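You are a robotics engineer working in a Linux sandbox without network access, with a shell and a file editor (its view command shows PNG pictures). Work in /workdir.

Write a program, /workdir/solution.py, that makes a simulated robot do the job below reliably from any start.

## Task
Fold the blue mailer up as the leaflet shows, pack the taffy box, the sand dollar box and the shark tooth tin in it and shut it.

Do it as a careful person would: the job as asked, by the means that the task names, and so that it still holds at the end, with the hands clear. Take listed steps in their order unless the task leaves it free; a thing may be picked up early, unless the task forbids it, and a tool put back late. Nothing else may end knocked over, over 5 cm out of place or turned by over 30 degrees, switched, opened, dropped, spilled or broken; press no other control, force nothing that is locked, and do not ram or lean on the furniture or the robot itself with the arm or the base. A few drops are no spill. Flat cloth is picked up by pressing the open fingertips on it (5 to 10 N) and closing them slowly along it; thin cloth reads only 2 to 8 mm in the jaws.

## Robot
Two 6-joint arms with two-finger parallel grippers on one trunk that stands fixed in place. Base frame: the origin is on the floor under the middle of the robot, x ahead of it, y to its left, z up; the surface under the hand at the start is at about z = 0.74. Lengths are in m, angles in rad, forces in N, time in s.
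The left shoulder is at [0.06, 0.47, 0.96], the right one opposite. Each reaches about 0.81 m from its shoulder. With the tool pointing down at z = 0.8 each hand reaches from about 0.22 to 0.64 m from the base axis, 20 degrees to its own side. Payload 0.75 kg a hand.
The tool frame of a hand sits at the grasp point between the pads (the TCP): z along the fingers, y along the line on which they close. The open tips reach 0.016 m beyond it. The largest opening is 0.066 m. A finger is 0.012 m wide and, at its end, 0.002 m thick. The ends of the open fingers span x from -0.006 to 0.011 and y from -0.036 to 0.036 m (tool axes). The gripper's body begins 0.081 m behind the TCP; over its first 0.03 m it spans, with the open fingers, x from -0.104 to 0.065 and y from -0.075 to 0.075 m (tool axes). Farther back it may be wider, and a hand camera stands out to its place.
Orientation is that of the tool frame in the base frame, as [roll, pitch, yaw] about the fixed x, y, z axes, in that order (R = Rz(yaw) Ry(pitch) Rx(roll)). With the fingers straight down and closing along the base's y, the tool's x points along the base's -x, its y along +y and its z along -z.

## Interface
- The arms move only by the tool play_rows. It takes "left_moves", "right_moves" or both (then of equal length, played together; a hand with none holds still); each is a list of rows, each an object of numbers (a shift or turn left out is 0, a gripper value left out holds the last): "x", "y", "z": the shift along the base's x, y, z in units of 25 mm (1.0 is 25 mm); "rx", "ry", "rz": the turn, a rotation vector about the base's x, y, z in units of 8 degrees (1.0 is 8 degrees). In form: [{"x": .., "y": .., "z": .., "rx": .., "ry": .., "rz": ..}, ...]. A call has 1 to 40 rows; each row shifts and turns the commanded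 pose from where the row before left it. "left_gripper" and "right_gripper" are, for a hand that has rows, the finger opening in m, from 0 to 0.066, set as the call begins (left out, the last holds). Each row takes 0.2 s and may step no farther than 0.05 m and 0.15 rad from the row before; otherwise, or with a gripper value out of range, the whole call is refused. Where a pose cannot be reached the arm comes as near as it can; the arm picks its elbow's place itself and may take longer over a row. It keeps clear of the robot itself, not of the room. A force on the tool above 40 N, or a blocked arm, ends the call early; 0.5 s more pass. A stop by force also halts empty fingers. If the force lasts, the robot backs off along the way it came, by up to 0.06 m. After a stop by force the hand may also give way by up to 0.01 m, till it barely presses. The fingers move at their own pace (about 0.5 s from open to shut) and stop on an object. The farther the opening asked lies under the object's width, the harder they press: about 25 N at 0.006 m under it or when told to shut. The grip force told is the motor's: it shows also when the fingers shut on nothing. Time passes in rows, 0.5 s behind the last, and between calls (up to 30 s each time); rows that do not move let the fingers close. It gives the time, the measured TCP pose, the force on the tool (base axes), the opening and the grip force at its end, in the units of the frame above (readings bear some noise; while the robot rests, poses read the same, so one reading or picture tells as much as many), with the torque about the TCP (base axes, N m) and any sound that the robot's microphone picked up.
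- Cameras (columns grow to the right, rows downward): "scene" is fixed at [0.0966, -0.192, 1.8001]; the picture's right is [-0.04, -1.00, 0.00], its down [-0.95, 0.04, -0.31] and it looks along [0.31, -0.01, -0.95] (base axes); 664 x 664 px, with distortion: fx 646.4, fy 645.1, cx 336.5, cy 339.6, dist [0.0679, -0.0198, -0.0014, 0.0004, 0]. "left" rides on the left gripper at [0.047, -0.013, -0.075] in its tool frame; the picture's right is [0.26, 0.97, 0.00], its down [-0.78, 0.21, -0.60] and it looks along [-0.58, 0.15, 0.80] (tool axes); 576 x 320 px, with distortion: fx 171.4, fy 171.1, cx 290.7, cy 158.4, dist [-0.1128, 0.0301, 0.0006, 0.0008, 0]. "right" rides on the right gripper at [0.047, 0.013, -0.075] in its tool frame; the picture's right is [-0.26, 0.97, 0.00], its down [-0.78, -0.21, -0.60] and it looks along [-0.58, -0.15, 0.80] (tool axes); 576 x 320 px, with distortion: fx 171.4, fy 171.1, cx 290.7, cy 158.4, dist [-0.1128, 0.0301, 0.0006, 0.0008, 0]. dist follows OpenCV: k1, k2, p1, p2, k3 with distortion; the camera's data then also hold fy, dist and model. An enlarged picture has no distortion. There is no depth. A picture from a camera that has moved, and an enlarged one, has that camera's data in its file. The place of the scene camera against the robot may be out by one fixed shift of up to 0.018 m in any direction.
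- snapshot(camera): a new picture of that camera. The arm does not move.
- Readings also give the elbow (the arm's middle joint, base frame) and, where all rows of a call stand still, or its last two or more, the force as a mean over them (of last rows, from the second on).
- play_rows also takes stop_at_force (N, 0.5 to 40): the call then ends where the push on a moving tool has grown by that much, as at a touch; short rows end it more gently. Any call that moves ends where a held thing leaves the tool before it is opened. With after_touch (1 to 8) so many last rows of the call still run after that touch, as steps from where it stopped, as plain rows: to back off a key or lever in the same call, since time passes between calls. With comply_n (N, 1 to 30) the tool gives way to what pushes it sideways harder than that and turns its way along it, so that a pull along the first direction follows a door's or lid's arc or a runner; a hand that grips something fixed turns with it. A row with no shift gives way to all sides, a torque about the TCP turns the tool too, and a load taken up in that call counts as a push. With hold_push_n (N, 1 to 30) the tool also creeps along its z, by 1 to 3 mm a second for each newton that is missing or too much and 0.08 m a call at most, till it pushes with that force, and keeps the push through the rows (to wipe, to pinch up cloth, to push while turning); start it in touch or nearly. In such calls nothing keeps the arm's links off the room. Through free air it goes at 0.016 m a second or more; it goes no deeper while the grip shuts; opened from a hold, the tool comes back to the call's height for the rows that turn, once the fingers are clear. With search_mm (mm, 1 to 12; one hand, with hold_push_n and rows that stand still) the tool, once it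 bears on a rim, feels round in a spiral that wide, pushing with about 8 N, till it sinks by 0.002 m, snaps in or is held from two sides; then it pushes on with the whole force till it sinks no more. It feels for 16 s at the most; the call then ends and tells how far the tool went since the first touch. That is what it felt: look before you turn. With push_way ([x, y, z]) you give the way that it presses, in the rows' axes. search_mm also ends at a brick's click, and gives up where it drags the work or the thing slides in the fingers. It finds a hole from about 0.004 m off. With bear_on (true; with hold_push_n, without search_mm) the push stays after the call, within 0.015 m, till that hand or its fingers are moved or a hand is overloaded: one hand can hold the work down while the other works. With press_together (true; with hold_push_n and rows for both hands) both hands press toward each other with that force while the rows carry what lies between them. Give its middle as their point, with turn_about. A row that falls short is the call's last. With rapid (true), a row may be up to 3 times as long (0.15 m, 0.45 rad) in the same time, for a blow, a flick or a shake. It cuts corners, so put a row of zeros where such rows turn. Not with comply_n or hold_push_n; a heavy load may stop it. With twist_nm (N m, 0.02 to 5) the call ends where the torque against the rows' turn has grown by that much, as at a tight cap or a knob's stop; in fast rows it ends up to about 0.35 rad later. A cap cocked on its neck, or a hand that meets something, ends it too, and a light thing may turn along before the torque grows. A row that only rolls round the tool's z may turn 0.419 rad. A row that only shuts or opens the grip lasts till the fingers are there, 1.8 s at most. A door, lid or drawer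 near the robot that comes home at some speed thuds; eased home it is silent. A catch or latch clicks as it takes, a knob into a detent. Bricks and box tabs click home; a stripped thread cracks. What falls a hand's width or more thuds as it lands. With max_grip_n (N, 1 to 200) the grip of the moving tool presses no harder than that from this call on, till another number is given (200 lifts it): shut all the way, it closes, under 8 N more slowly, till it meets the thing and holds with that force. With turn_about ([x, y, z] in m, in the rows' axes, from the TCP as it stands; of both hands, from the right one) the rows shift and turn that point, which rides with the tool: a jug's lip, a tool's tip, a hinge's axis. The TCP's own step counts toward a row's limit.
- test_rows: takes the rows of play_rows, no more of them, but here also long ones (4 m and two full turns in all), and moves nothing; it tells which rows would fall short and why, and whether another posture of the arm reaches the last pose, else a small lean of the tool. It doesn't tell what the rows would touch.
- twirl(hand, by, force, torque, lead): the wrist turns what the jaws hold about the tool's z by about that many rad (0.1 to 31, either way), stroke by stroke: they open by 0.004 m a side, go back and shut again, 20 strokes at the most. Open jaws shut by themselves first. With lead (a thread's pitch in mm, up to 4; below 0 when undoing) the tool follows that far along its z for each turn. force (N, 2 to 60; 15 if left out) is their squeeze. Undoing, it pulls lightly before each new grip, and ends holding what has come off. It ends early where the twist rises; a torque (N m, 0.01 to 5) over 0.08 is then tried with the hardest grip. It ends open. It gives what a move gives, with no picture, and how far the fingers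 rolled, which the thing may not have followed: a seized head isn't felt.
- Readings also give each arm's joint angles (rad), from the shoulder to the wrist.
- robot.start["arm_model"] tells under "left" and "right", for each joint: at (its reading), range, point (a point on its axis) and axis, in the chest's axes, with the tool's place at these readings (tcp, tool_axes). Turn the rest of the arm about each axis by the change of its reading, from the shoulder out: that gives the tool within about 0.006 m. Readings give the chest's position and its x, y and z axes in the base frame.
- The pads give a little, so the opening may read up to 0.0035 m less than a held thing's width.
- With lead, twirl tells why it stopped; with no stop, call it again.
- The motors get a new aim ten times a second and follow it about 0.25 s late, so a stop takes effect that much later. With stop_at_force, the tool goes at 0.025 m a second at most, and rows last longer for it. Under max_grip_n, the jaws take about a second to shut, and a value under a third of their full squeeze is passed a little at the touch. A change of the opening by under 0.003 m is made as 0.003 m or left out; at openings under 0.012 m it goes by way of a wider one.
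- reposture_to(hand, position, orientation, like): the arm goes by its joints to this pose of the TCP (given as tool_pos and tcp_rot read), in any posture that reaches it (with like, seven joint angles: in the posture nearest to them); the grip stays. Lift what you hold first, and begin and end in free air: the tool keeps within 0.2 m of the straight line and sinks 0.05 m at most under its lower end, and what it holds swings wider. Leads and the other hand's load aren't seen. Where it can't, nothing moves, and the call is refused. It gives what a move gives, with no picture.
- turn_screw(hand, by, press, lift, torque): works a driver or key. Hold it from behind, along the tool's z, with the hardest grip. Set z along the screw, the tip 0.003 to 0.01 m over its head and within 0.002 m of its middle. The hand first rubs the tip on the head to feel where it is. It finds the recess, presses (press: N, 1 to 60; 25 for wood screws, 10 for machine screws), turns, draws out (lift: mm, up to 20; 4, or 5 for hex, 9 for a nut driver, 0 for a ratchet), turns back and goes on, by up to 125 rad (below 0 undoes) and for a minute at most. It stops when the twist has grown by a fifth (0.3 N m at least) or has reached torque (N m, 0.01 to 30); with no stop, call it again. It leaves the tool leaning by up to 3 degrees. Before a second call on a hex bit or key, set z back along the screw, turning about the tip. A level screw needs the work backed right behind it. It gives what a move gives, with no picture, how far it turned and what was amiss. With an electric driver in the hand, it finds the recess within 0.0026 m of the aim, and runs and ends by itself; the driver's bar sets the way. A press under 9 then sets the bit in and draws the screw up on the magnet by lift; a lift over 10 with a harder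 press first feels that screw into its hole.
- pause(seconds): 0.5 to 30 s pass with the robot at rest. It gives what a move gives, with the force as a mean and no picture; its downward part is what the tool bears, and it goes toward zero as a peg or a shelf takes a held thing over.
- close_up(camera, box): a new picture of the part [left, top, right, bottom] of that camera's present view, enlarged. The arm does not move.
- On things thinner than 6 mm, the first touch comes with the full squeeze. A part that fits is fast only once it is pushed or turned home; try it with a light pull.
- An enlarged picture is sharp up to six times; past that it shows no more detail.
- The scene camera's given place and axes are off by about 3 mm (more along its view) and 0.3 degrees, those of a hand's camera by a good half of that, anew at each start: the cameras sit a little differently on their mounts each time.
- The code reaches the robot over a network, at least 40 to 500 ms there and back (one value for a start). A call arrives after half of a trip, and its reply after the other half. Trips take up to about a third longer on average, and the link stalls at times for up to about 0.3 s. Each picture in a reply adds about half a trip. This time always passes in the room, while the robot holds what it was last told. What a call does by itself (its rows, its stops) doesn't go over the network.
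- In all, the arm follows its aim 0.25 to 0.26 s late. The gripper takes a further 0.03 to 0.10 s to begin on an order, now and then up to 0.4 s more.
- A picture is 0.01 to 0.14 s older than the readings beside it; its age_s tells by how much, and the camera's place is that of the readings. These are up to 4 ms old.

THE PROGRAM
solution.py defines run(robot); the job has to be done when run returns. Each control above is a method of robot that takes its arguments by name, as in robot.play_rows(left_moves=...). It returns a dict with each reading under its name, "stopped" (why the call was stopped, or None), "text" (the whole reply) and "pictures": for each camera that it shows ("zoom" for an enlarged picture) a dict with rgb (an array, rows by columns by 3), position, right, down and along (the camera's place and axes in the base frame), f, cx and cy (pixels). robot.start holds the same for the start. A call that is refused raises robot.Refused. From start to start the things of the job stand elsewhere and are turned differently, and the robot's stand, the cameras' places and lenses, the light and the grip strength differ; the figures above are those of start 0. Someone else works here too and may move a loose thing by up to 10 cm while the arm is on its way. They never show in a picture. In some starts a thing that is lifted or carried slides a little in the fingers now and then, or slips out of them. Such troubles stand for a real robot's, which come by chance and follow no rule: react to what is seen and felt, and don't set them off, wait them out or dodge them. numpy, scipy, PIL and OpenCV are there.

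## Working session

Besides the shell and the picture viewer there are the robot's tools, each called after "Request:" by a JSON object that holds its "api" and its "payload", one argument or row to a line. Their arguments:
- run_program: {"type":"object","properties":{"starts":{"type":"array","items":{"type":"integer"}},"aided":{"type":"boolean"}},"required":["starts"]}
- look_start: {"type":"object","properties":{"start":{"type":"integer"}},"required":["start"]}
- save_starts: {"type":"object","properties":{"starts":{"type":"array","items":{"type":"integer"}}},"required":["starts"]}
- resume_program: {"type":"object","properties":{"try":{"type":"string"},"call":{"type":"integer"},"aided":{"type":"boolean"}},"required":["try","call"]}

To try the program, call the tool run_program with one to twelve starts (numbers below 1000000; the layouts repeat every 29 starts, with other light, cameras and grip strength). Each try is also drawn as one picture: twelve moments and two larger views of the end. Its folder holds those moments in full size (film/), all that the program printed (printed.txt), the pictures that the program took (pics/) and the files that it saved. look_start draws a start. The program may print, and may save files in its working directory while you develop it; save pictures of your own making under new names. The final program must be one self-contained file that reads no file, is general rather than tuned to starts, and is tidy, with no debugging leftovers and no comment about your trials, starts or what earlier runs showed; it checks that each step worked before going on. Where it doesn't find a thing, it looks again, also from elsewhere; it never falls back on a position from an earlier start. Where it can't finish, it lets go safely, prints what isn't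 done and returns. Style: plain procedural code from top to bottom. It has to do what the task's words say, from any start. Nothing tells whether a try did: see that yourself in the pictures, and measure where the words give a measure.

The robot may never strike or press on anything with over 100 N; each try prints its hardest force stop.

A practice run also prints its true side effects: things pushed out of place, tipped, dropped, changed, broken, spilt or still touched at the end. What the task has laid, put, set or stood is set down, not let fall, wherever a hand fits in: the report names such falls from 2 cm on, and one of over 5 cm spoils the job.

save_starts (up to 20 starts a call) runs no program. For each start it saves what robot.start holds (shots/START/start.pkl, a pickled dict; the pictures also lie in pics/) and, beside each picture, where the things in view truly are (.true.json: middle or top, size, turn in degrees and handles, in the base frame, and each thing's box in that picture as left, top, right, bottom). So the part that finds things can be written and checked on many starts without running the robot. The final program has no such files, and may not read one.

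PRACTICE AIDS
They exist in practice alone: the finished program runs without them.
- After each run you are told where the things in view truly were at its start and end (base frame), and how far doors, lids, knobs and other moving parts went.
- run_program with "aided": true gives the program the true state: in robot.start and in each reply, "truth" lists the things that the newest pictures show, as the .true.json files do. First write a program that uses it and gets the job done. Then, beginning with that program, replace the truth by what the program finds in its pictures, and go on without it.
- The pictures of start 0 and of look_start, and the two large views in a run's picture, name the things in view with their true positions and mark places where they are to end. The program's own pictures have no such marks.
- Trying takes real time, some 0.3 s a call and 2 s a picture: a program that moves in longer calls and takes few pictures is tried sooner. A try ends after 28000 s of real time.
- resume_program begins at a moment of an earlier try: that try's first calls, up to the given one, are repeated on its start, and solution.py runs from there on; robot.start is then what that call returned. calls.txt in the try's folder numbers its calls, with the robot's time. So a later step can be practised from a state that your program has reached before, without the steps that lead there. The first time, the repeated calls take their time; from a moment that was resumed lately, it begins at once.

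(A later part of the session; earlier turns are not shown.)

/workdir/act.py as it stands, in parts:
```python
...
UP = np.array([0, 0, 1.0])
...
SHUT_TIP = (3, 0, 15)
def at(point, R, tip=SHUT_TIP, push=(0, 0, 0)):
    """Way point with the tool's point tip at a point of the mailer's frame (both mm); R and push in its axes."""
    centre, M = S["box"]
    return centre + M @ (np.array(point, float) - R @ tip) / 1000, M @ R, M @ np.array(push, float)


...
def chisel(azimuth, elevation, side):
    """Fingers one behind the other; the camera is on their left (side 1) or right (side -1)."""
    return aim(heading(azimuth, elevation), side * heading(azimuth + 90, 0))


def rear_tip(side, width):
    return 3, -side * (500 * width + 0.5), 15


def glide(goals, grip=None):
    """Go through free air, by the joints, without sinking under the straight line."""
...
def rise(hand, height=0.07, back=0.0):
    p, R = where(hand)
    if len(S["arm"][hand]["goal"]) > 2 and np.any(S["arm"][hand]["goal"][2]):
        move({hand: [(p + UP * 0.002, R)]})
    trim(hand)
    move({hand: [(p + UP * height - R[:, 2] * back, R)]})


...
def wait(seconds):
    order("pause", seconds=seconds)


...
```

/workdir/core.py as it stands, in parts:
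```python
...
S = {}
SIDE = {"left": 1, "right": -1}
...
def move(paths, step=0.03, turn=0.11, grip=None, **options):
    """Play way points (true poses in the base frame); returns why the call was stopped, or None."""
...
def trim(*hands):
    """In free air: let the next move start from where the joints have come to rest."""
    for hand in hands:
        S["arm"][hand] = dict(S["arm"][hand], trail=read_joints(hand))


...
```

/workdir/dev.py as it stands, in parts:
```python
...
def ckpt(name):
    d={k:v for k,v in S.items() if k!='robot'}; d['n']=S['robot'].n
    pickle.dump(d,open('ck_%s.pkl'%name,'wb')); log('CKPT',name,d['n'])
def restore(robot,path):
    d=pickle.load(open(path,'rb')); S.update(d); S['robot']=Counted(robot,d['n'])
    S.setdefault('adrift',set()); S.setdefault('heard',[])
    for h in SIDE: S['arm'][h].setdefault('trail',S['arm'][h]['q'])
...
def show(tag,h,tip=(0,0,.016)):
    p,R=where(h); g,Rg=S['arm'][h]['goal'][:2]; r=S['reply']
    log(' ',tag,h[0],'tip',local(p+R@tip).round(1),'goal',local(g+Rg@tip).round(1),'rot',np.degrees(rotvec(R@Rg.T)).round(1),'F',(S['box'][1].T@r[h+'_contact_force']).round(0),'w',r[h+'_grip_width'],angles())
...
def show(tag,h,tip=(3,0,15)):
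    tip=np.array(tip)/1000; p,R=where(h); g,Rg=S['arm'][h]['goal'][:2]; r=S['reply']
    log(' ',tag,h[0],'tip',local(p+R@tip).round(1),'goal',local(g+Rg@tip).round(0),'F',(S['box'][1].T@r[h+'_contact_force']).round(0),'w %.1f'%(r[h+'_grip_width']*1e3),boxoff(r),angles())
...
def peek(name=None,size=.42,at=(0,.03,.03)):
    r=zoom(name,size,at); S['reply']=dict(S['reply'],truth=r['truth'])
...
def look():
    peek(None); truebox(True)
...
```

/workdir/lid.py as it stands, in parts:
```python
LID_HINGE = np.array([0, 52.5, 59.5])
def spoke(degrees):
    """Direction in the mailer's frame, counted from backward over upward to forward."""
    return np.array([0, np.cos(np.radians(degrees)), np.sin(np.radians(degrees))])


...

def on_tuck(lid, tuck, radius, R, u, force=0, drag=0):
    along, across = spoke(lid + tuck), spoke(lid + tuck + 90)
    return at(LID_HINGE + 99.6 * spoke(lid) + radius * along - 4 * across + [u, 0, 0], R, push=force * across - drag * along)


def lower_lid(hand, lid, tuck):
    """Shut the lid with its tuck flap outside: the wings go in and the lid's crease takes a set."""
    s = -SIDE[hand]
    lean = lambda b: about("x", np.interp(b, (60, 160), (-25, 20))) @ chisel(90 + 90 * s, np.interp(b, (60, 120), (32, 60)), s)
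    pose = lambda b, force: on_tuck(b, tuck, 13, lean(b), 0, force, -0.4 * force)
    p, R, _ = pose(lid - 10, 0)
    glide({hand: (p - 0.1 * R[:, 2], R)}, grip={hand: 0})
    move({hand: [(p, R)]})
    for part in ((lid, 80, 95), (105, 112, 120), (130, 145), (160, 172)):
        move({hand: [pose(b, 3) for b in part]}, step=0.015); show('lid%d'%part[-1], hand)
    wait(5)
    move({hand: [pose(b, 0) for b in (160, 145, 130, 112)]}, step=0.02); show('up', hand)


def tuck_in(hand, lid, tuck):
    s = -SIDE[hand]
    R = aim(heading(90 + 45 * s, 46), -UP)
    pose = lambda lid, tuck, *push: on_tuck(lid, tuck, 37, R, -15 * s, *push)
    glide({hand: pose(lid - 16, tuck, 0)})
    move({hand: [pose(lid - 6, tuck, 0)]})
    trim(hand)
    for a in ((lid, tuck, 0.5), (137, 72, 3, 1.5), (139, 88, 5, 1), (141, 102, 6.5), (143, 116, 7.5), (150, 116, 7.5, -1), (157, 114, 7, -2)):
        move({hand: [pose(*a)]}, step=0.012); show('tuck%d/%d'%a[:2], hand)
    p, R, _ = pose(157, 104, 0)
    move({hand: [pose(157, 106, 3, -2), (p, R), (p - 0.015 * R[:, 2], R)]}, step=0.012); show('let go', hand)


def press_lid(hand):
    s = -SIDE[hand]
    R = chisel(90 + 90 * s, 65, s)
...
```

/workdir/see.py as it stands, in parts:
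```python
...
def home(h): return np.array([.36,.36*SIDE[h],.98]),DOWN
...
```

```bash
cd /workdir; ./V 3 400 | sed -E 's/ [lr](FE|BE|I|O|T)=[-0-9.]+//g' | cut -c1-170
```

```text
None box d(1 -1 2) yaw 0 tilt 0 B=89 Lid=-27 Tuck=60 lW=100 rW=100
  holding r tip [85.8  0.3 59.9] goal [82.  0. 61.] F [-0.  1. 21.] w 12.5 box(0 0 2 y0 t0) B=89 lW=100 rW=100
None box d(0 0 2) yaw 0 tilt 0 B=89 lW=100 rW=100
CKPT H 342
  lid95 l tip [  1.3  26.8 163.3] goal [  0.  34. 168.] F [11. 14. -1.] w 0.0 box(-0 -1 2 y0 t0) B=91 F=90 Lid=9.1 Tuck=60 lW=100 rW=100
  lid120 l tip [ -1.  -12.2 147.1] goal [  0. -10. 150.] F [12. 12.  0.] w 0.0 box(-0 -1 1 y0 t0) B=91 F=90 Lid=29 Tuck=63 lW=100 rW=100
  lid145 l tip [ -1.6 -45.2 112.3] goal [  0. -43. 115.] F [ 9.  7. -2.] w 0.0 box(-0 -1 1 y0 t0) B=91 F=90 Lid=55 Tuck=64 lW=100 rW=100
  lid172 l tip [ -1.9 -61.   61.4] goal [  0. -57.  66.] F [ 3. -2.  5.] w 0.0 box(-0 -1 2 y0 t0) F=90 Lid=80 Tuck=70 lW=100 rW=100
  up l tip [ -3.5   4.4 156.2] goal [  0.   3. 158.] F [-9. -9.  0.] w 0.0 box(0 0 2 y0 t0) B=89 F=90 Lid=31 Tuck=66 lW=100 rW=100
low box d(0 0 2) yaw 0 tilt 0 B=89 F=90 Lid=31 Tuck=66 lW=100 rW=100
None box d(0 0 2) yaw 0 tilt 0 B=89 F=90 Lid=31 Tuck=66 lW=100 rW=100
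CKPT Lo 352
  tuck120/66 l tip [ 14.  -33.9 146.3] goal [ 15. -35. 146.] F [4. 2. 4.] w 0.0 box(0 0 2 y0 t0) B=89 F=90 Lid=32 Tuck=66 lW=100 rW=100
  tuck137/72 l tip [ 11.1 -51.  111.8] goal [ 15. -55. 113.] F [2. 0. 4.] w 0.0 box(0 0 1 y0 t0) B=89 F=90 Lid=49 Tuck=76 lW=100 rW=100
  tuck139/88 l tip [ 10.  -48.5  97.5] goal [ 15. -51. 101.] F [ 0. -3.  4.] w 0.0 box(0 0 1 y0 t0) B=90 F=90 Lid=53 Tuck=90 lW=100 rW=100
  tuck141/102 l tip [ 10.2 -42.6  88.2] goal [ 15. -45.  91.] F [-8. -8.  8.] w 0.0 box(0 0 2 y0 t0) F=90 Lid=56 Tuck=109 lW=100 rW=100
  tuck143/116 l tip [ 12.6 -36.3  84.3] goal [ 15. -38.  84.] F [ -7. -11.   8.] w 0.0 box(0 0 2 y0 t0) B=87 F=90 Lid=54 Tuck=116 lW=100 rW=100
  tuck150/116 l tip [ 13.6 -36.5  75.8] goal [ 15. -40.  73.] F [ 4. -5.  4.] w 0.0 box(0 1 1 y-1 t0) B=86 F=90 Lid=59 Tuck=116 lW=100 rW=100
  tuck157/114 l tip [ 12.9 -39.4  62.3] goal [ 15. -43.  61.] F [ 0. -6.  4.] w 0.0 box(0 1 1 y-1 t0) F=90 Lid=66 Tuck=116 lW=100 rW=100
  SHORT call 362 left  row 4 (row 4: the arm can't take that pose from this posture; short by 0.008 m and 0.07 rad)
  let go l tip [  9.1 -40.2  59.2] goal [  9. -40.  59.] F [ 6. -5. -3.] w 0.0 box(0 3 1 y-2 t0) F=90 Lid=65 Tuck=112 lW=100 rW=100
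in box d(0 3 1) yaw -2 tilt 0 F=90 Lid=65 Tuck=112 lW=100 rW=100
CKPT In 363
  lid160 l tip [ -0.6 -37.8  81.6] goal [  0. -27.  90.] F [2. 2. 6.] w 0.0 box(2 12 2 y-8 t0) F=90 Lid=46 Tuck=108 lW=100 rW=100
  lid170 l tip [ -1.4 -42.   68.1] goal [  0. -31.  76.] F [ 2. -1.  7.] w 0.0 box(2 12 1 y-8 t0) F=90 Lid=54 Tuck=106 lW=100 rW=100
  lid178 l tip [ -1.7 -43.9  56.9] goal [  0. -32.  64.] F [-1. -2.  7.] w 0.0 box(2 14 2 y-9 t0) F=90 Lid=62 Tuck=101 lW=100 rW=100
  lid182 l tip [ -1.5 -44.3  52.7] goal [  0. -33.  59.] F [-2. -5.  9.] w 0.0 box(3 15 1 y-10 t0) F=90 Lid=63 Tuck=100 lW=100 rW=100
  off l tip [ -1.1 -46.  129.4] goal [ -1. -44. 132.] F [ 0.  0. -7.] w 0.0 box(3 15 2 y-10 t0) B=89 F=90 Lid=35 Tuck=68 lW=100 rW=100
end box d(3 15 2) yaw -10 tilt 1 F=90 Lid=35 Tuck=66 lW=100 rW=100
```

```bash
cd /workdir; python3 - <<'E'
s=open('lid.py').read()
s=s.replace('''def on_tuck(lid, tuck, radius, R, u, force=0, drag=0):''','''def on_tuck(lid, tuck, radius, R, tip, gap, force=0, drag=0):''')
s=s.replace('''radius * along - 4 * across + [u, 0, 0], R, push=force * across - drag * along)''','''radius * along - gap * across, R, tip, force * across - drag * along)''')
s=s.replace('''(60, 160), (-25, 20))) @ chisel(90 + 90 * s, np.interp(b, (60, 120), (32, 60)), s)''','''(60, 150), (-25, 5))) @ chisel(90 + 90 * s, np.interp(b, (60, 150), (32, 72)), s)''')
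s=s.replace("on_tuck(b, tuck, 13, lean(b), 0, force, -0.4 * force)","on_tuck(b, tuck, 13, lean(b), SHUT_TIP, 5, force, -0.4 * force)")
a=s.index('def tuck_in')
s=s[:a]+'''def tuck_in(hand, lid, tuck):
    """The lower finger bends the tuck flap in behind the front wall; the upper one then presses the lid home."""
    s = SIDE[hand]
    R, tip, upper = chisel(90, 68, -s), rear_tip(-s, 0.057), rear_tip(s, 0.057)
    pose = lambda lid, tuck, *push: on_tuck(lid, tuck, 37, R, tip, 2, *push)
    glide({hand: pose(lid - 16, tuck)}, grip={hand: 0.057})
    move({hand: [pose(lid - 6, tuck)]})
    trim(hand)
    for a in ((lid + 2, tuck, 0.5), (135, 76, 3, 1), (138, 90, 5, 1), (141, 103, 6.5), (143, 116, 7.5), (150, 116, 7, -1), (157, 114, 6, -2)):
        move({hand: [pose(*a)]}, step=0.012); show('tuck%d/%d'%a[:2], hand, tip)
    for v, w, force in ((-2, 82, 3), (-12, 80, 4), (-20, 72, 5), (-22, 64, 6), (-22, 59, 7)):
        move({hand: [at((0, v, w), R, upper, -force * UP)]}, step=0.008); show('lid%d'%w, hand, upper)
    wait(6); show('held', hand, upper)
    rise(hand, 0.08); show('off', hand)
'''
open('lid.py','w').write(s)
E
cat > e19.py <<'E'
def lidangle():
    look(); A=S['tang']; return A.get('B',89)+A.get('Lid',-25)
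def run(robot):
    restore(robot,'/workdir/runs/048_start219/ck_H.pkl'); S['reply']=robot.start
    S['dryA']=dict(F=89,B=89,Lid=60,Tuck=100,lW=100,rW=100,rO=90,rT=90,rI=90,lO=90,lT=90,lI=90,lFE=90,rFE=90,lBE=90,rBE=90)
    lower_lid('left',62,60); lid=lidangle(); ckpt('Lo')
    tuck_in('left',lid if lid>100 else 120,S['tang'].get('Tuck',64)); peek('in',.35,(0,0,.08)); ckpt('In')
    rise('right'); wait(20); peek('end',.25,(0,0,.05))
E
./mk core.py dev.py see.py geo.py act.py items.py fold.py lid.py e19.py; python3 dry.py
```

```text
18 ['tuck_in:949', 'order:164'] {'l q6': -169}
19 ['tuck_in:949', 'order:164'] {'l q6': -171}
20 ['tuck_in:949', 'order:164'] {'l q6': -172}
21 ['tuck_in:949', 'order:164'] {'l q6': -172}
22 ['rise:534', 'order:164'] {'l q6': -172}
23 ['rise:536', 'order:164'] {'l q6': -170}
dry: calls 25 time 68
```

```bash
cd /workdir; for az in "90 - 12 * s" "90 + 12 * s"; do sed -E "s/chisel\(90[^,]*, 68, -s\)/chisel($az, 68, -s)/" lid.py > /tmp/lid.py; ./mk core.py dev.py see.py geo.py act.py items.py fold.py /tmp/lid.py e19.py; echo $az; python3 dry.py; done
```

```text
90 - 12 L NOTES.md V __pycache__ a1.py a2.py a3.py act.py core.py dev.py dry.py e1.py e10.py e11.py e12.py e13.py e14.py e15.py e16.py e17.py e18.py e19.py e2.py e3.py e4.py e5.py e6.py e7.py e8.py e9.py fit0.py fold.py geo.py items.py kin.py lay.py lib0.py lid.py m0.png m1.png mk mont.py pics rect.png rect.py runs see.py shots solution.py start0 t1.py t2.py t3.py t4.py s
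dry: calls 25 time 68
90 + 12 L NOTES.md V __pycache__ a1.py a2.py a3.py act.py core.py dev.py dry.py e1.py e10.py e11.py e12.py e13.py e14.py e15.py e16.py e17.py e18.py e19.py e2.py e3.py e4.py e5.py e6.py e7.py e8.py e9.py fit0.py fold.py geo.py items.py kin.py lay.py lib0.py lid.py m0.png m1.png mk mont.py pics rect.png rect.py runs see.py shots solution.py start0 t1.py t2.py t3.py t4.py s
9 ['tuck_in:944', 'order:164'] {'l q6': -169}
10 ['tuck_in:947', 'order:164'] {'l q6': -171}
11 ['tuck_in:947', 'order:164'] {'l q6': -175}
12 ['tuck_in:947', 'order:164'] {'l q6': -175}
13 ['tuck_in:947', 'order:164'] {'l q6': -175}
14 ['tuck_in:947', 'order:164'] {'l q6': -174}
15 ['tuck_in:947', 'order:164'] {'l q6': -176}
16 ['tuck_in:947', 'order:164'] {'l q6': -177}
17 ['tuck_in:949', 'order:164'] {'l q6': -178}
18 ['tuck_in:949', 'order:164'] {'l q6': -179}
19 ['tuck_in:949', 'order:164'] {'l q6': -181}
20 ['tuck_in:949', 'order:164'] {'l q6': -182}
21 ['tuck_in:949', 'order:164'] {'l q6': -182}
22 ['rise:534', 'order:164'] {'l q6': -182}
23 ['rise:536', 'order:164'] {'l q6': -177}
dry: calls 25 time 68
```

```bash
cd /workdir; sed -i -E "s/chisel\(90[^,]*, 68, -s\)/chisel(90 - 12 * s, 68, -s)/" lid.py; ./mk core.py dev.py see.py geo.py act.py items.py fold.py lid.py e19.py
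```

```text
(no output)
```

Request:
{"api": "resume_program", "payload": {
  "try": "048_start219",
  "call": 342,
  "aided": true
}}

```text
start 219: the program ran to its end; ended at 710 s after 31 calls; force stops 0; side effects: shore mailer flap is still touched; picture: runs/049_start219/film.png
truly, at the start (base frame, m): blue mailer middle [0.371, -0.011, 0.741], turned -85.0 degrees; taffy box middle [0.487, 0.23, 0.748], turned 107.0 degrees; blue mailer inside top [0.375, -0.011, 0.743], turned -85.0 degrees; sand dollar box middle [0.391, -0.309, 0.748], turned -140.0 degrees; shark tooth tin middle [0.523, -0.211, 0.748], turned 101.0 degrees; blue mailer left wall top middle [0.359, 0.138, 0.741], turned to -0.0 degrees (shut 90.0, open 0.0); blue mailer left outer wall middle [0.362, 0.106, 0.741], turned to -0.0 degrees (shut 90.0, open 0.0); blue mailer left back ear middle [0.441, 0.103, 0.741], turned to 0.0 degrees (shut 90.0, open 0.0); blue mailer left inner wall middle [0.356, 0.17, 0.741], turned to -0.0 degrees (shut 90.0, open 0.0); blue mailer left front ear middle [0.284, 0.089, 0.741], turned to -0.0 degrees (shut 90.0, open 0.0); blue mailer left lid wing middle [0.522, 0.1, 0.741], turned to 0.0 degrees (shut 90.0, open 0.0); blue mailer back wall middle [0.452, -0.004, 0.741], turned to -0.0 degrees (shut 90.0, open 0.0); blue mailer front wall middle [0.292, -0.018, 0.741], turned to 0.0 degrees (shut 90.0, open 0.0); blue mailer lid middle [0.53, 0.002, 0.741], turned to -0.0 degrees (shut 90.0, open 0.0); blue mailer right front ear middle [0.302, -0.125, 0.741], turned to -0.0 degrees (shut 90.0, open 0.0); blue mailer right wall top middle [0.384, -0.16, 0.741], turned to -0.0 degrees (shut 90.0, open 0.0)
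truly, at the end (base frame, m): blue mailer middle [0.346, 0.009, 0.743], turned -91.0 degrees; taffy box middle [0.42, 0.422, 0.748], turned 90.0 degrees; blue mailer inside top [0.35, 0.009, 0.745], turned -91.0 degrees; sand dollar box middle [0.343, -0.431, 0.748], turned -180.0 degrees; shark tooth tin middle [0.462, -0.433, 0.748], turned 75.0 degrees; blue mailer tuck flap middle [0.348, 0.009, 0.902], turned to 59.0 degrees (shut 90.0, open 0.0); blue mailer right lid wing middle [0.364, -0.065, 0.842], turned to 100.0 degrees (shut 90.0, open 0.0); blue mailer lid middle [0.386, 0.008, 0.848], turned to 17.7 degrees (shut 90.0, open 0.0); blue mailer left lid wing middle [0.368, 0.082, 0.842], turned to 100.2 degrees (shut 90.0, open 0.0); blue mailer right wall top middle [0.346, -0.076, 0.802], turned to 88.4 degrees (shut 90.0, open 0.0); blue mailer right inner wall middle [0.345, -0.072, 0.773], turned to 90.9 degrees (shut 90.0, open 0.0); blue mailer left wall top middle [0.351, 0.094, 0.801], turned to 94.7 degrees (shut 90.0, open 0.0); blue mailer right outer wall middle [0.345, -0.08, 0.773], turned to 89.5 degrees (shut 90.0, open 0.0); blue mailer front wall middle [0.296, 0.01, 0.774], turned to 89.5 degrees (shut 90.0, open 0.0); blue mailer right front ear middle [0.316, -0.075, 0.772], turned to 89.4 degrees (shut 90.0, open 0.0); blue mailer back wall middle [0.399, 0.008, 0.771], turned to 90.4 degrees (shut 90.0, open 0.0)
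truly, parts that move: blue mailer left wall top turns from 90 (shut) to 0 (open) degrees: -0 at the start, -0 to 94.8 on the way, 94.7 at the end; blue mailer left outer wall turns from 90 (shut) to 0 (open) degrees: -0 at the start, -0 to 89.5 on the way, 89.5 at the end; blue mailer left back ear turns from 90 (shut) to 0 (open) degrees: 0 at the start, 0 to 89.4 on the way, 89.4 at the end; blue mailer left inner wall turns from 90 (shut) to 0 (open) degrees: -0 at the start, -0 to 84.5 on the way, 84.5 at the end; blue mailer left front ear turns from 90 (shut) to 0 (open) degrees: -0 at the start, -0 to -0 on the way, -0 at the end; blue mailer left lid wing turns from 90 (shut) to 0 (open) degrees: 0 at the start, 0 to 100.4 on the way, 100.2 at the end; blue mailer back wall turns from 90 (shut) to 0 (open) degrees: -0 at the start, -0 to 91.3 on the way, 90.4 at the end; blue mailer front wall turns from 90 (shut) to 0 (open) degrees: 0 at the start, 0 to 89.5 on the way, 89.5 at the end
```

```bash
cd /workdir; ./V 2 500 | sed -E 's/ [lr](FE|BE|I|O|T)=[-0-9.]+//g' | cut -c1-170
```

```text
  lid95 l tip [  0.4  28.1 163.5] goal [  0.  34. 169.] F [11. 15. -2.] w 0.0 box(-0 -1 2 y0 t0) B=91 F=90 Lid=8.0 Tuck=61 lW=100 rW=100
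  lid120 l tip [ -1.3 -12.7 147.5] goal [  0. -10. 151.] F [11. 11. -1.] w 0.0 box(-0 -1 1 y0 t0) B=91 F=90 Lid=30 Tuck=62 lW=100 rW=100
  lid145 l tip [ -1.1 -45.8 111.9] goal [  0. -43. 116.] F [1. 2. 7.] w 0.0 box(-0 -1 2 y0 t0) B=91 F=90 Lid=56 Tuck=63 lW=100 rW=100
  lid172 l tip [ -1.  -62.5  62.8] goal [  0. -58.  66.] F [ 3. -1.  4.] w 0.0 box(-0 -1 2 y0 t0) F=90 Lid=74 Tuck=84 lW=100 rW=100
  up l tip [  1.1  -2.3 157.7] goal [  0.   3. 159.] F [ -9. -10.   1.] w 0.0 box(0 0 1 y0 t0) B=88 F=90 Tuck=94 lW=100 rW=100
None box d(0 0 1) yaw 0 tilt 0 B=88 F=90 Tuck=93 lW=100 rW=100
CKPT Lo 351
  tuck122/93 l tip [ -1.4 -31.1 123.1] goal [  0. -32. 124.] F [16.  9. -1.] w 57.0 box(0 0 2 y0 t0) B=89 F=90 Lid=22 Tuck=66 lW=100 rW=100
  tuck135/76 l tip [ -5.5 -44.3 110.7] goal [  0. -51. 113.] F [ 9.  4. -4.] w 57.1 box(0 0 2 y0 t0) B=90 F=90 Lid=32 Tuck=66 lW=100 rW=100
  tuck138/90 l tip [ -5.4 -38.9 101.3] goal [  0. -48. 100.] F [-5. -4.  7.] w 57.9 box(0 0 1 y0 t0) B=90 F=90 Lid=32 Tuck=71 lW=100 rW=100
  STOP call 357 stopped in row 1 (left hand): the held thing left the tool; the commanded pose is now the measured one
  tuck141/103 l tip [ -7.7 -24.4  89.9] goal [ -8. -24.  90.] F [-1. -0.  0.] w 56.6 box(0 0 1 y0 t0) B=90 F=90 Lid=25 Tuck=66 lW=100 rW=100
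  tuck143/116 l tip [ -8.1 -11.8  94.1] goal [ -0. -36.  84.] F [-13.  -6.   1.] w 56.6 box(0 0 1 y0 t0) B=90 F=90 Lid=22 Tuck=66 lW=100 rW=100
  tuck150/116 l tip [ -7.5 -13.6  84.5] goal [ -0. -38.  73.] F [3. 1. 4.] w 56.6 box(0 0 1 y0 t0) B=90 F=90 Lid=22 Tuck=66 lW=100 rW=100
  tuck157/114 l tip [ -7.  -17.3  73.3] goal [ -0. -41.  61.] F [3. 2. 5.] w 56.6 box(0 0 1 y0 t0) B=90 F=90 Lid=27 Tuck=66 lW=100 rW=100
  lid82 l tip [-1.1  6.2 93.5] goal [ 0. -2. 82.] F [12.  7. -2.] w 57.1 box(-2 -25 1 y-1 t0) B=91 F=90 Lid=30 Tuck=60 lW=100 rW=100
  lid80 l tip [-2.1 -3.3 91.9] goal [  0. -12.  80.] F [12.  6.  0.] w 57.3 box(-3 -35 1 y-2 t0) B=91 F=90 Lid=31 Tuck=58 lW=100 rW=100
  lid72 l tip [-1.3 -5.1 89.5] goal [  0. -20.  72.] F [-4.  1. 15.] w 58.4 box(-3 -35 1 y-2 t0) B=91 F=90 Lid=33 Tuck=58 lW=100 rW=100
  lid64 l tip [-1.1 -4.2 87.8] goal [  0. -22.  64.] F [ 1.  4. 18.] w 58.4 box(-3 -36 1 y-2 t0) B=91 F=90 Lid=34 Tuck=60 lW=100 rW=100
  lid59 l tip [-0.6 -3.8 86.7] goal [  0. -22.  59.] F [-2.  2. 22.] w 58.9 box(-3 -36 1 y-2 t0) B=91 F=90 Lid=34 Tuck=61 lW=100 rW=100
  held l tip [-0.7 -3.7 86.1] goal [  0. -22.  59.] F [-4.  1. 23.] w 59.0 box(-3 -36 1 y-2 t0) B=91 F=90 Lid=34 Tuck=62 lW=100 rW=100
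  STOP call 367 stopped in row 2 (left hand): the held thing left the tool; the commanded pose is now the measured one
  off l tip [ -1.4 -28.4 162.9] goal [ -5. -30. 154.] F [ 0.  0. -7.] w 55.7 box(-5 -35 4 y-3 t2) B=91 F=90 Lid=18 Tuck=59 lW=100 rW=100
in box d(-5 -35 4) yaw -3 tilt 2 B=91 F=90 Lid=18 Tuck=59 lW=100 rW=100
CKPT In 369
end box d(-6 -32 3) yaw -1 tilt 2 B=90 F=90 Lid=18 Tuck=59 lW=100 rW=100
```

```bash
cd /workdir; python3 - <<'E'
s=open('lid.py').read()
s=s.replace("def lower_lid(hand, lid, tuck):","def lower_lid(hand, lid):")
s=s.replace("    pose = lambda b, force: on_tuck(b, tuck, 13, lean(b), SHUT_TIP, 5, force, -0.4 * force)\n","""    pose = lambda b, force: at(LID_HINGE + np.interp(b, (60, 130), (92, 85)) * spoke(b)
                               - np.interp(b, (60, 130), (12, 3)) * spoke(b + 90), lean(b), push=force * spoke(b + 90))
""")
s=s.replace("(160, 172))","(160, 175))")
s=s.replace("(160, 145, 130, 112)]}, step=0.02); show('up', hand)","(160, 145, 130, 115, 100)]}, step=0.02); show('up', hand)\n    rise(hand, 0.03, 0.1)")
open('lid.py','w').write(s)
E
sed -i "s/lower_lid('left',62,60)/lower_lid('left',62)/" e19.py;  ./mk core.py dev.py see.py geo.py act.py items.py fold.py lid.py e19.py; python3 dry.py
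```

```text
dry: calls 26 time 69
```

Request:
{"api": "resume_program", "payload": {
  "try": "048_start219",
  "call": 342,
  "aided": true
}}

```text
start 219: the program ran to its end; ended at 709 s after 32 calls; force stops 0; side effects: none; picture: runs/050_start219/film.png
truly, at the start (base frame, m): blue mailer middle [0.371, -0.011, 0.741], turned -85.0 degrees; taffy box middle [0.487, 0.23, 0.748], turned 107.0 degrees; blue mailer inside top [0.375, -0.011, 0.743], turned -85.0 degrees; sand dollar box middle [0.391, -0.309, 0.748], turned -140.0 degrees; shark tooth tin middle [0.523, -0.211, 0.748], turned 101.0 degrees; blue mailer left wall top middle [0.359, 0.138, 0.741], turned to -0.0 degrees (shut 90.0, open 0.0); blue mailer left outer wall middle [0.362, 0.106, 0.741], turned to -0.0 degrees (shut 90.0, open 0.0); blue mailer left back ear middle [0.441, 0.103, 0.741], turned to 0.0 degrees (shut 90.0, open 0.0); blue mailer left inner wall middle [0.356, 0.17, 0.741], turned to -0.0 degrees (shut 90.0, open 0.0); blue mailer left front ear middle [0.284, 0.089, 0.741], turned to -0.0 degrees (shut 90.0, open 0.0); blue mailer left lid wing middle [0.522, 0.1, 0.741], turned to 0.0 degrees (shut 90.0, open 0.0); blue mailer back wall middle [0.452, -0.004, 0.741], turned to -0.0 degrees (shut 90.0, open 0.0); blue mailer front wall middle [0.292, -0.018, 0.741], turned to 0.0 degrees (shut 90.0, open 0.0); blue mailer lid middle [0.53, 0.002, 0.741], turned to -0.0 degrees (shut 90.0, open 0.0); blue mailer right front ear middle [0.302, -0.125, 0.741], turned to -0.0 degrees (shut 90.0, open 0.0); blue mailer right wall top middle [0.384, -0.16, 0.741], turned to -0.0 degrees (shut 90.0, open 0.0)
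truly, at the end (base frame, m): blue mailer middle [0.394, -0.001, 0.742], turned -101.0 degrees; taffy box middle [0.42, 0.422, 0.748], turned 90.0 degrees; blue mailer inside top [0.398, -0.001, 0.743], turned -101.0 degrees; sand dollar box middle [0.343, -0.431, 0.748], turned -180.0 degrees; shark tooth tin middle [0.462, -0.433, 0.748], turned 75.0 degrees; blue mailer right wall top middle [0.377, -0.084, 0.8], turned to 88.3 degrees (shut 90.0, open 0.0); blue mailer right lid wing middle [0.381, -0.073, 0.776], turned to 100.1 degrees (shut 90.0, open 0.0); blue mailer right outer wall middle [0.377, -0.087, 0.771], turned to 89.5 degrees (shut 90.0, open 0.0); blue mailer right inner wall middle [0.378, -0.08, 0.772], turned to 91.0 degrees (shut 90.0, open 0.0); blue mailer lid middle [0.394, -0.001, 0.797], turned to 91.5 degrees (shut 90.0, open 0.0); blue mailer front wall middle [0.343, 0.01, 0.77], turned to 89.3 degrees (shut 90.0, open 0.0); blue mailer tuck flap middle [0.346, 0.009, 0.769], turned to 88.0 degrees (shut 90.0, open 0.0); blue mailer right front ear middle [0.348, -0.078, 0.769], turned to 89.4 degrees (shut 90.0, open 0.0); blue mailer left wall top middle [0.41, 0.083, 0.799], turned to 94.8 degrees (shut 90.0, open 0.0); blue mailer left lid wing middle [0.409, 0.071, 0.776], turned to 100.2 degrees (shut 90.0, open 0.0); blue mailer left inner wall middle [0.41, 0.079, 0.771], turned to 84.5 degrees (shut 90.0, open 0.0)
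truly, parts that move: blue mailer left wall top turns from 90 (shut) to 0 (open) degrees: -0 at the start, -0 to 94.8 on the way, 94.8 at the end; blue mailer left outer wall turns from 90 (shut) to 0 (open) degrees: -0 at the start, -0 to 89.5 on the way, 89.5 at the end; blue mailer left back ear turns from 90 (shut) to 0 (open) degrees: 0 at the start, 0 to 0 on the way, 0 at the end; blue mailer left inner wall turns from 90 (shut) to 0 (open) degrees: -0 at the start, -0 to 84.5 on the way, 84.5 at the end; blue mailer left front ear turns from 90 (shut) to 0 (open) degrees: -0 at the start, -0 to 89.4 on the way, 89.4 at the end; blue mailer left lid wing turns from 90 (shut) to 0 (open) degrees: 0 at the start, 0 to 100.4 on the way, 100.2 at the end; blue mailer back wall turns from 90 (shut) to 0 (open) degrees: -0 at the start, -0 to 91.3 on the way, 91.1 at the end; blue mailer front wall turns from 90 (shut) to 0 (open) degrees: 0 at the start, 0 to 90.2 on the way, 89.3 at the end
```

```bash
cd /workdir; ./V 2 500 | sed -E 's/ [lr](FE|BE|I|O|T)=[-0-9.]+//g' | cut -c1-170
```

```text
  lid95 l tip [  2.5  45.5 146.6] goal [  0.  52. 148.] F [12. 16. -3.] w 0.0 box(-0 -1 2 y0 t0) B=91 F=90 Lid=6.3 Tuck=60 lW=100 rW=100
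  lid120 l tip [  0.9   9.5 134.7] goal [  0.  13. 136.] F [12. 13. -1.] w 0.0 box(-0 -1 2 y0 t0) B=91 F=90 Lid=31 Tuck=60 lW=100 rW=100
  lid145 l tip [ -1.5 -16.8 107.3] goal [  0. -15. 111.] F [9. 9. 2.] w 0.0 box(-0 -1 1 y0 t0) B=91 F=90 Lid=56 Tuck=60 lW=100 rW=100
  lid175 l tip [ -2.5 -30.8  68.5] goal [  0. -32.  70.] F [3. 2. 6.] w 0.0 box(-0 -1 1 y0 t0) F=90 Lid=84 Tuck=58 lW=100 rW=100
  up l tip [ -2.6  44.6 144.9] goal [  0.  44. 147.] F [ -9. -11.   0.] w 0.0 box(-0 -1 2 y0 t0) B=91 F=90 Lid=51 Tuck=55 lW=100 rW=100
None box d(-0 -1 2) yaw 0 tilt 0 B=91 F=90 Lid=51 Tuck=55 lW=100 rW=100
CKPT Lo 352
  tuck143/55 l tip [ -0.9 -63.7 106.8] goal [  0. -63. 109.] F [-3. -0.  2.] w 57.3 box(0 0 2 y0 t0) B=91 F=90 Lid=54 Tuck=58 lW=100 rW=100
  tuck135/76 l tip [ -1.8 -51.5 109.5] goal [  0. -51. 113.] F [-13.  -7.   0.] w 57.4 box(0 0 2 y0 t0) B=90 F=90 Lid=50 Tuck=73 lW=100 rW=100
  tuck138/90 l tip [ -2.4 -46.2  97.7] goal [  0. -48. 100.] F [ 3. -2.  5.] w 57.4 box(0 0 1 y0 t0) B=90 F=90 Lid=53 Tuck=93 lW=100 rW=100
  tuck141/103 l tip [ -2.5 -43.5  86.1] goal [  0. -43.  90.] F [-9. -9.  3.] w 57.4 box(0 0 1 y0 t0) B=90 F=90 Lid=58 Tuck=105 lW=100 rW=100
  tuck143/116 l tip [ -7.4 -22.3  84.2] goal [  0. -36.  84.] F [-10.  -8.   3.] w 57.6 box(2 17 2 y-11 t0) B=89 F=90 Lid=60 Tuck=109 lW=100 rW=100
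  tuck150/116 l tip [ -7.8 -24.2  72.8] goal [  0. -38.  73.] F [ 2. -1.  6.] w 57.4 box(2 17 2 y-11 t0) B=89 F=90 Lid=67 Tuck=110 lW=100 rW=100
  tuck157/114 l tip [ -8.2 -27.   60.5] goal [  0. -41.  61.] F [ 2. -1.  5.] w 57.4 box(2 17 2 y-11 t0) B=89 F=90 Lid=74 Tuck=105 lW=100 rW=100
  lid82 l tip [-4.4  0.1 78. ] goal [-0. -2. 82.] F [15.  8. -3.] w 57.4 box(2 17 2 y-11 t0) F=90 Lid=76 Tuck=100 lW=100 rW=100
  lid80 l tip [-4.1 -9.3 74.4] goal [ -0. -12.  80.] F [14.  7. -4.] w 57.4 box(2 17 2 y-11 t0) F=90 Lid=80 Tuck=98 lW=100 rW=100
  lid72 l tip [ -5.3 -16.3  66.2] goal [ -0. -20.  72.] F [4. 2. 5.] w 57.6 box(2 17 1 y-11 t0) F=90 Lid=86 Tuck=94 lW=100 rW=100
  lid64 l tip [ -6.1 -19.7  57.2] goal [ -0. -22.  64.] F [5. 2. 6.] w 57.6 box(2 17 1 y-11 t0) F=89 Lid=92 Tuck=88 lW=100 rW=100
  lid59 l tip [ -6.  -19.6  57.1] goal [ -0. -22.  59.] F [-6. -2. 12.] w 57.6 box(2 17 1 y-11 t0) F=89 Lid=92 Tuck=88 lW=100 rW=100
  held l tip [ -5.9 -19.6  57. ] goal [ -0. -22.  59.] F [-5. -1. 14.] w 57.8 box(3 17 1 y-11 t0) F=89 Lid=92 Tuck=88 lW=100 rW=100
  off l tip [-11.5 -47.3 124.2] goal [-11. -46. 126.] F [ 0. -1. -6.] w 57.3 box(3 17 2 y-11 t0) B=91 F=89 Lid=92 Tuck=88 rW=100
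in box d(3 17 2) yaw -11 tilt 0 B=91 F=89 Lid=92 Tuck=88 rW=100
CKPT In 370
end box d(4 17 2) yaw -11 tilt 0 F=89 Lid=92 Tuck=88 lW=100 rW=100
```

```bash
cd /workdir && ls && wc -l core.py act.py fold.py lid.py items.py see.py geo.py dev.py dry.py
```

```text
L
V
__pycache__
a1.py
a2.py
a3.py
act.py
core.py
dev.py
dry.py
e1.py
e10.py
e11.py
e12.py
e13.py
e14.py
e15.py
e16.py
e17.py
e18.py
e19.py
e2.py
e3.py
e4.py
e5.py
e6.py
e7.py
e8.py
e9.py
fit0.py
fold.py
geo.py
items.py
kin.py
lay.py
lib0.py
lid.py
m0.png
m1.png
mk
mont.py
pics
rect.png
rect.py
runs
see.py
shots
solution.py
start0
t1.py
t2.py
t3.py
t4.py
  254 core.py
  101 act.py
  202 fold.py
  101 lid.py
   74 items.py
   59 see.py
   77 geo.py
   85 dev.py
   57 dry.py
 1010 total
```

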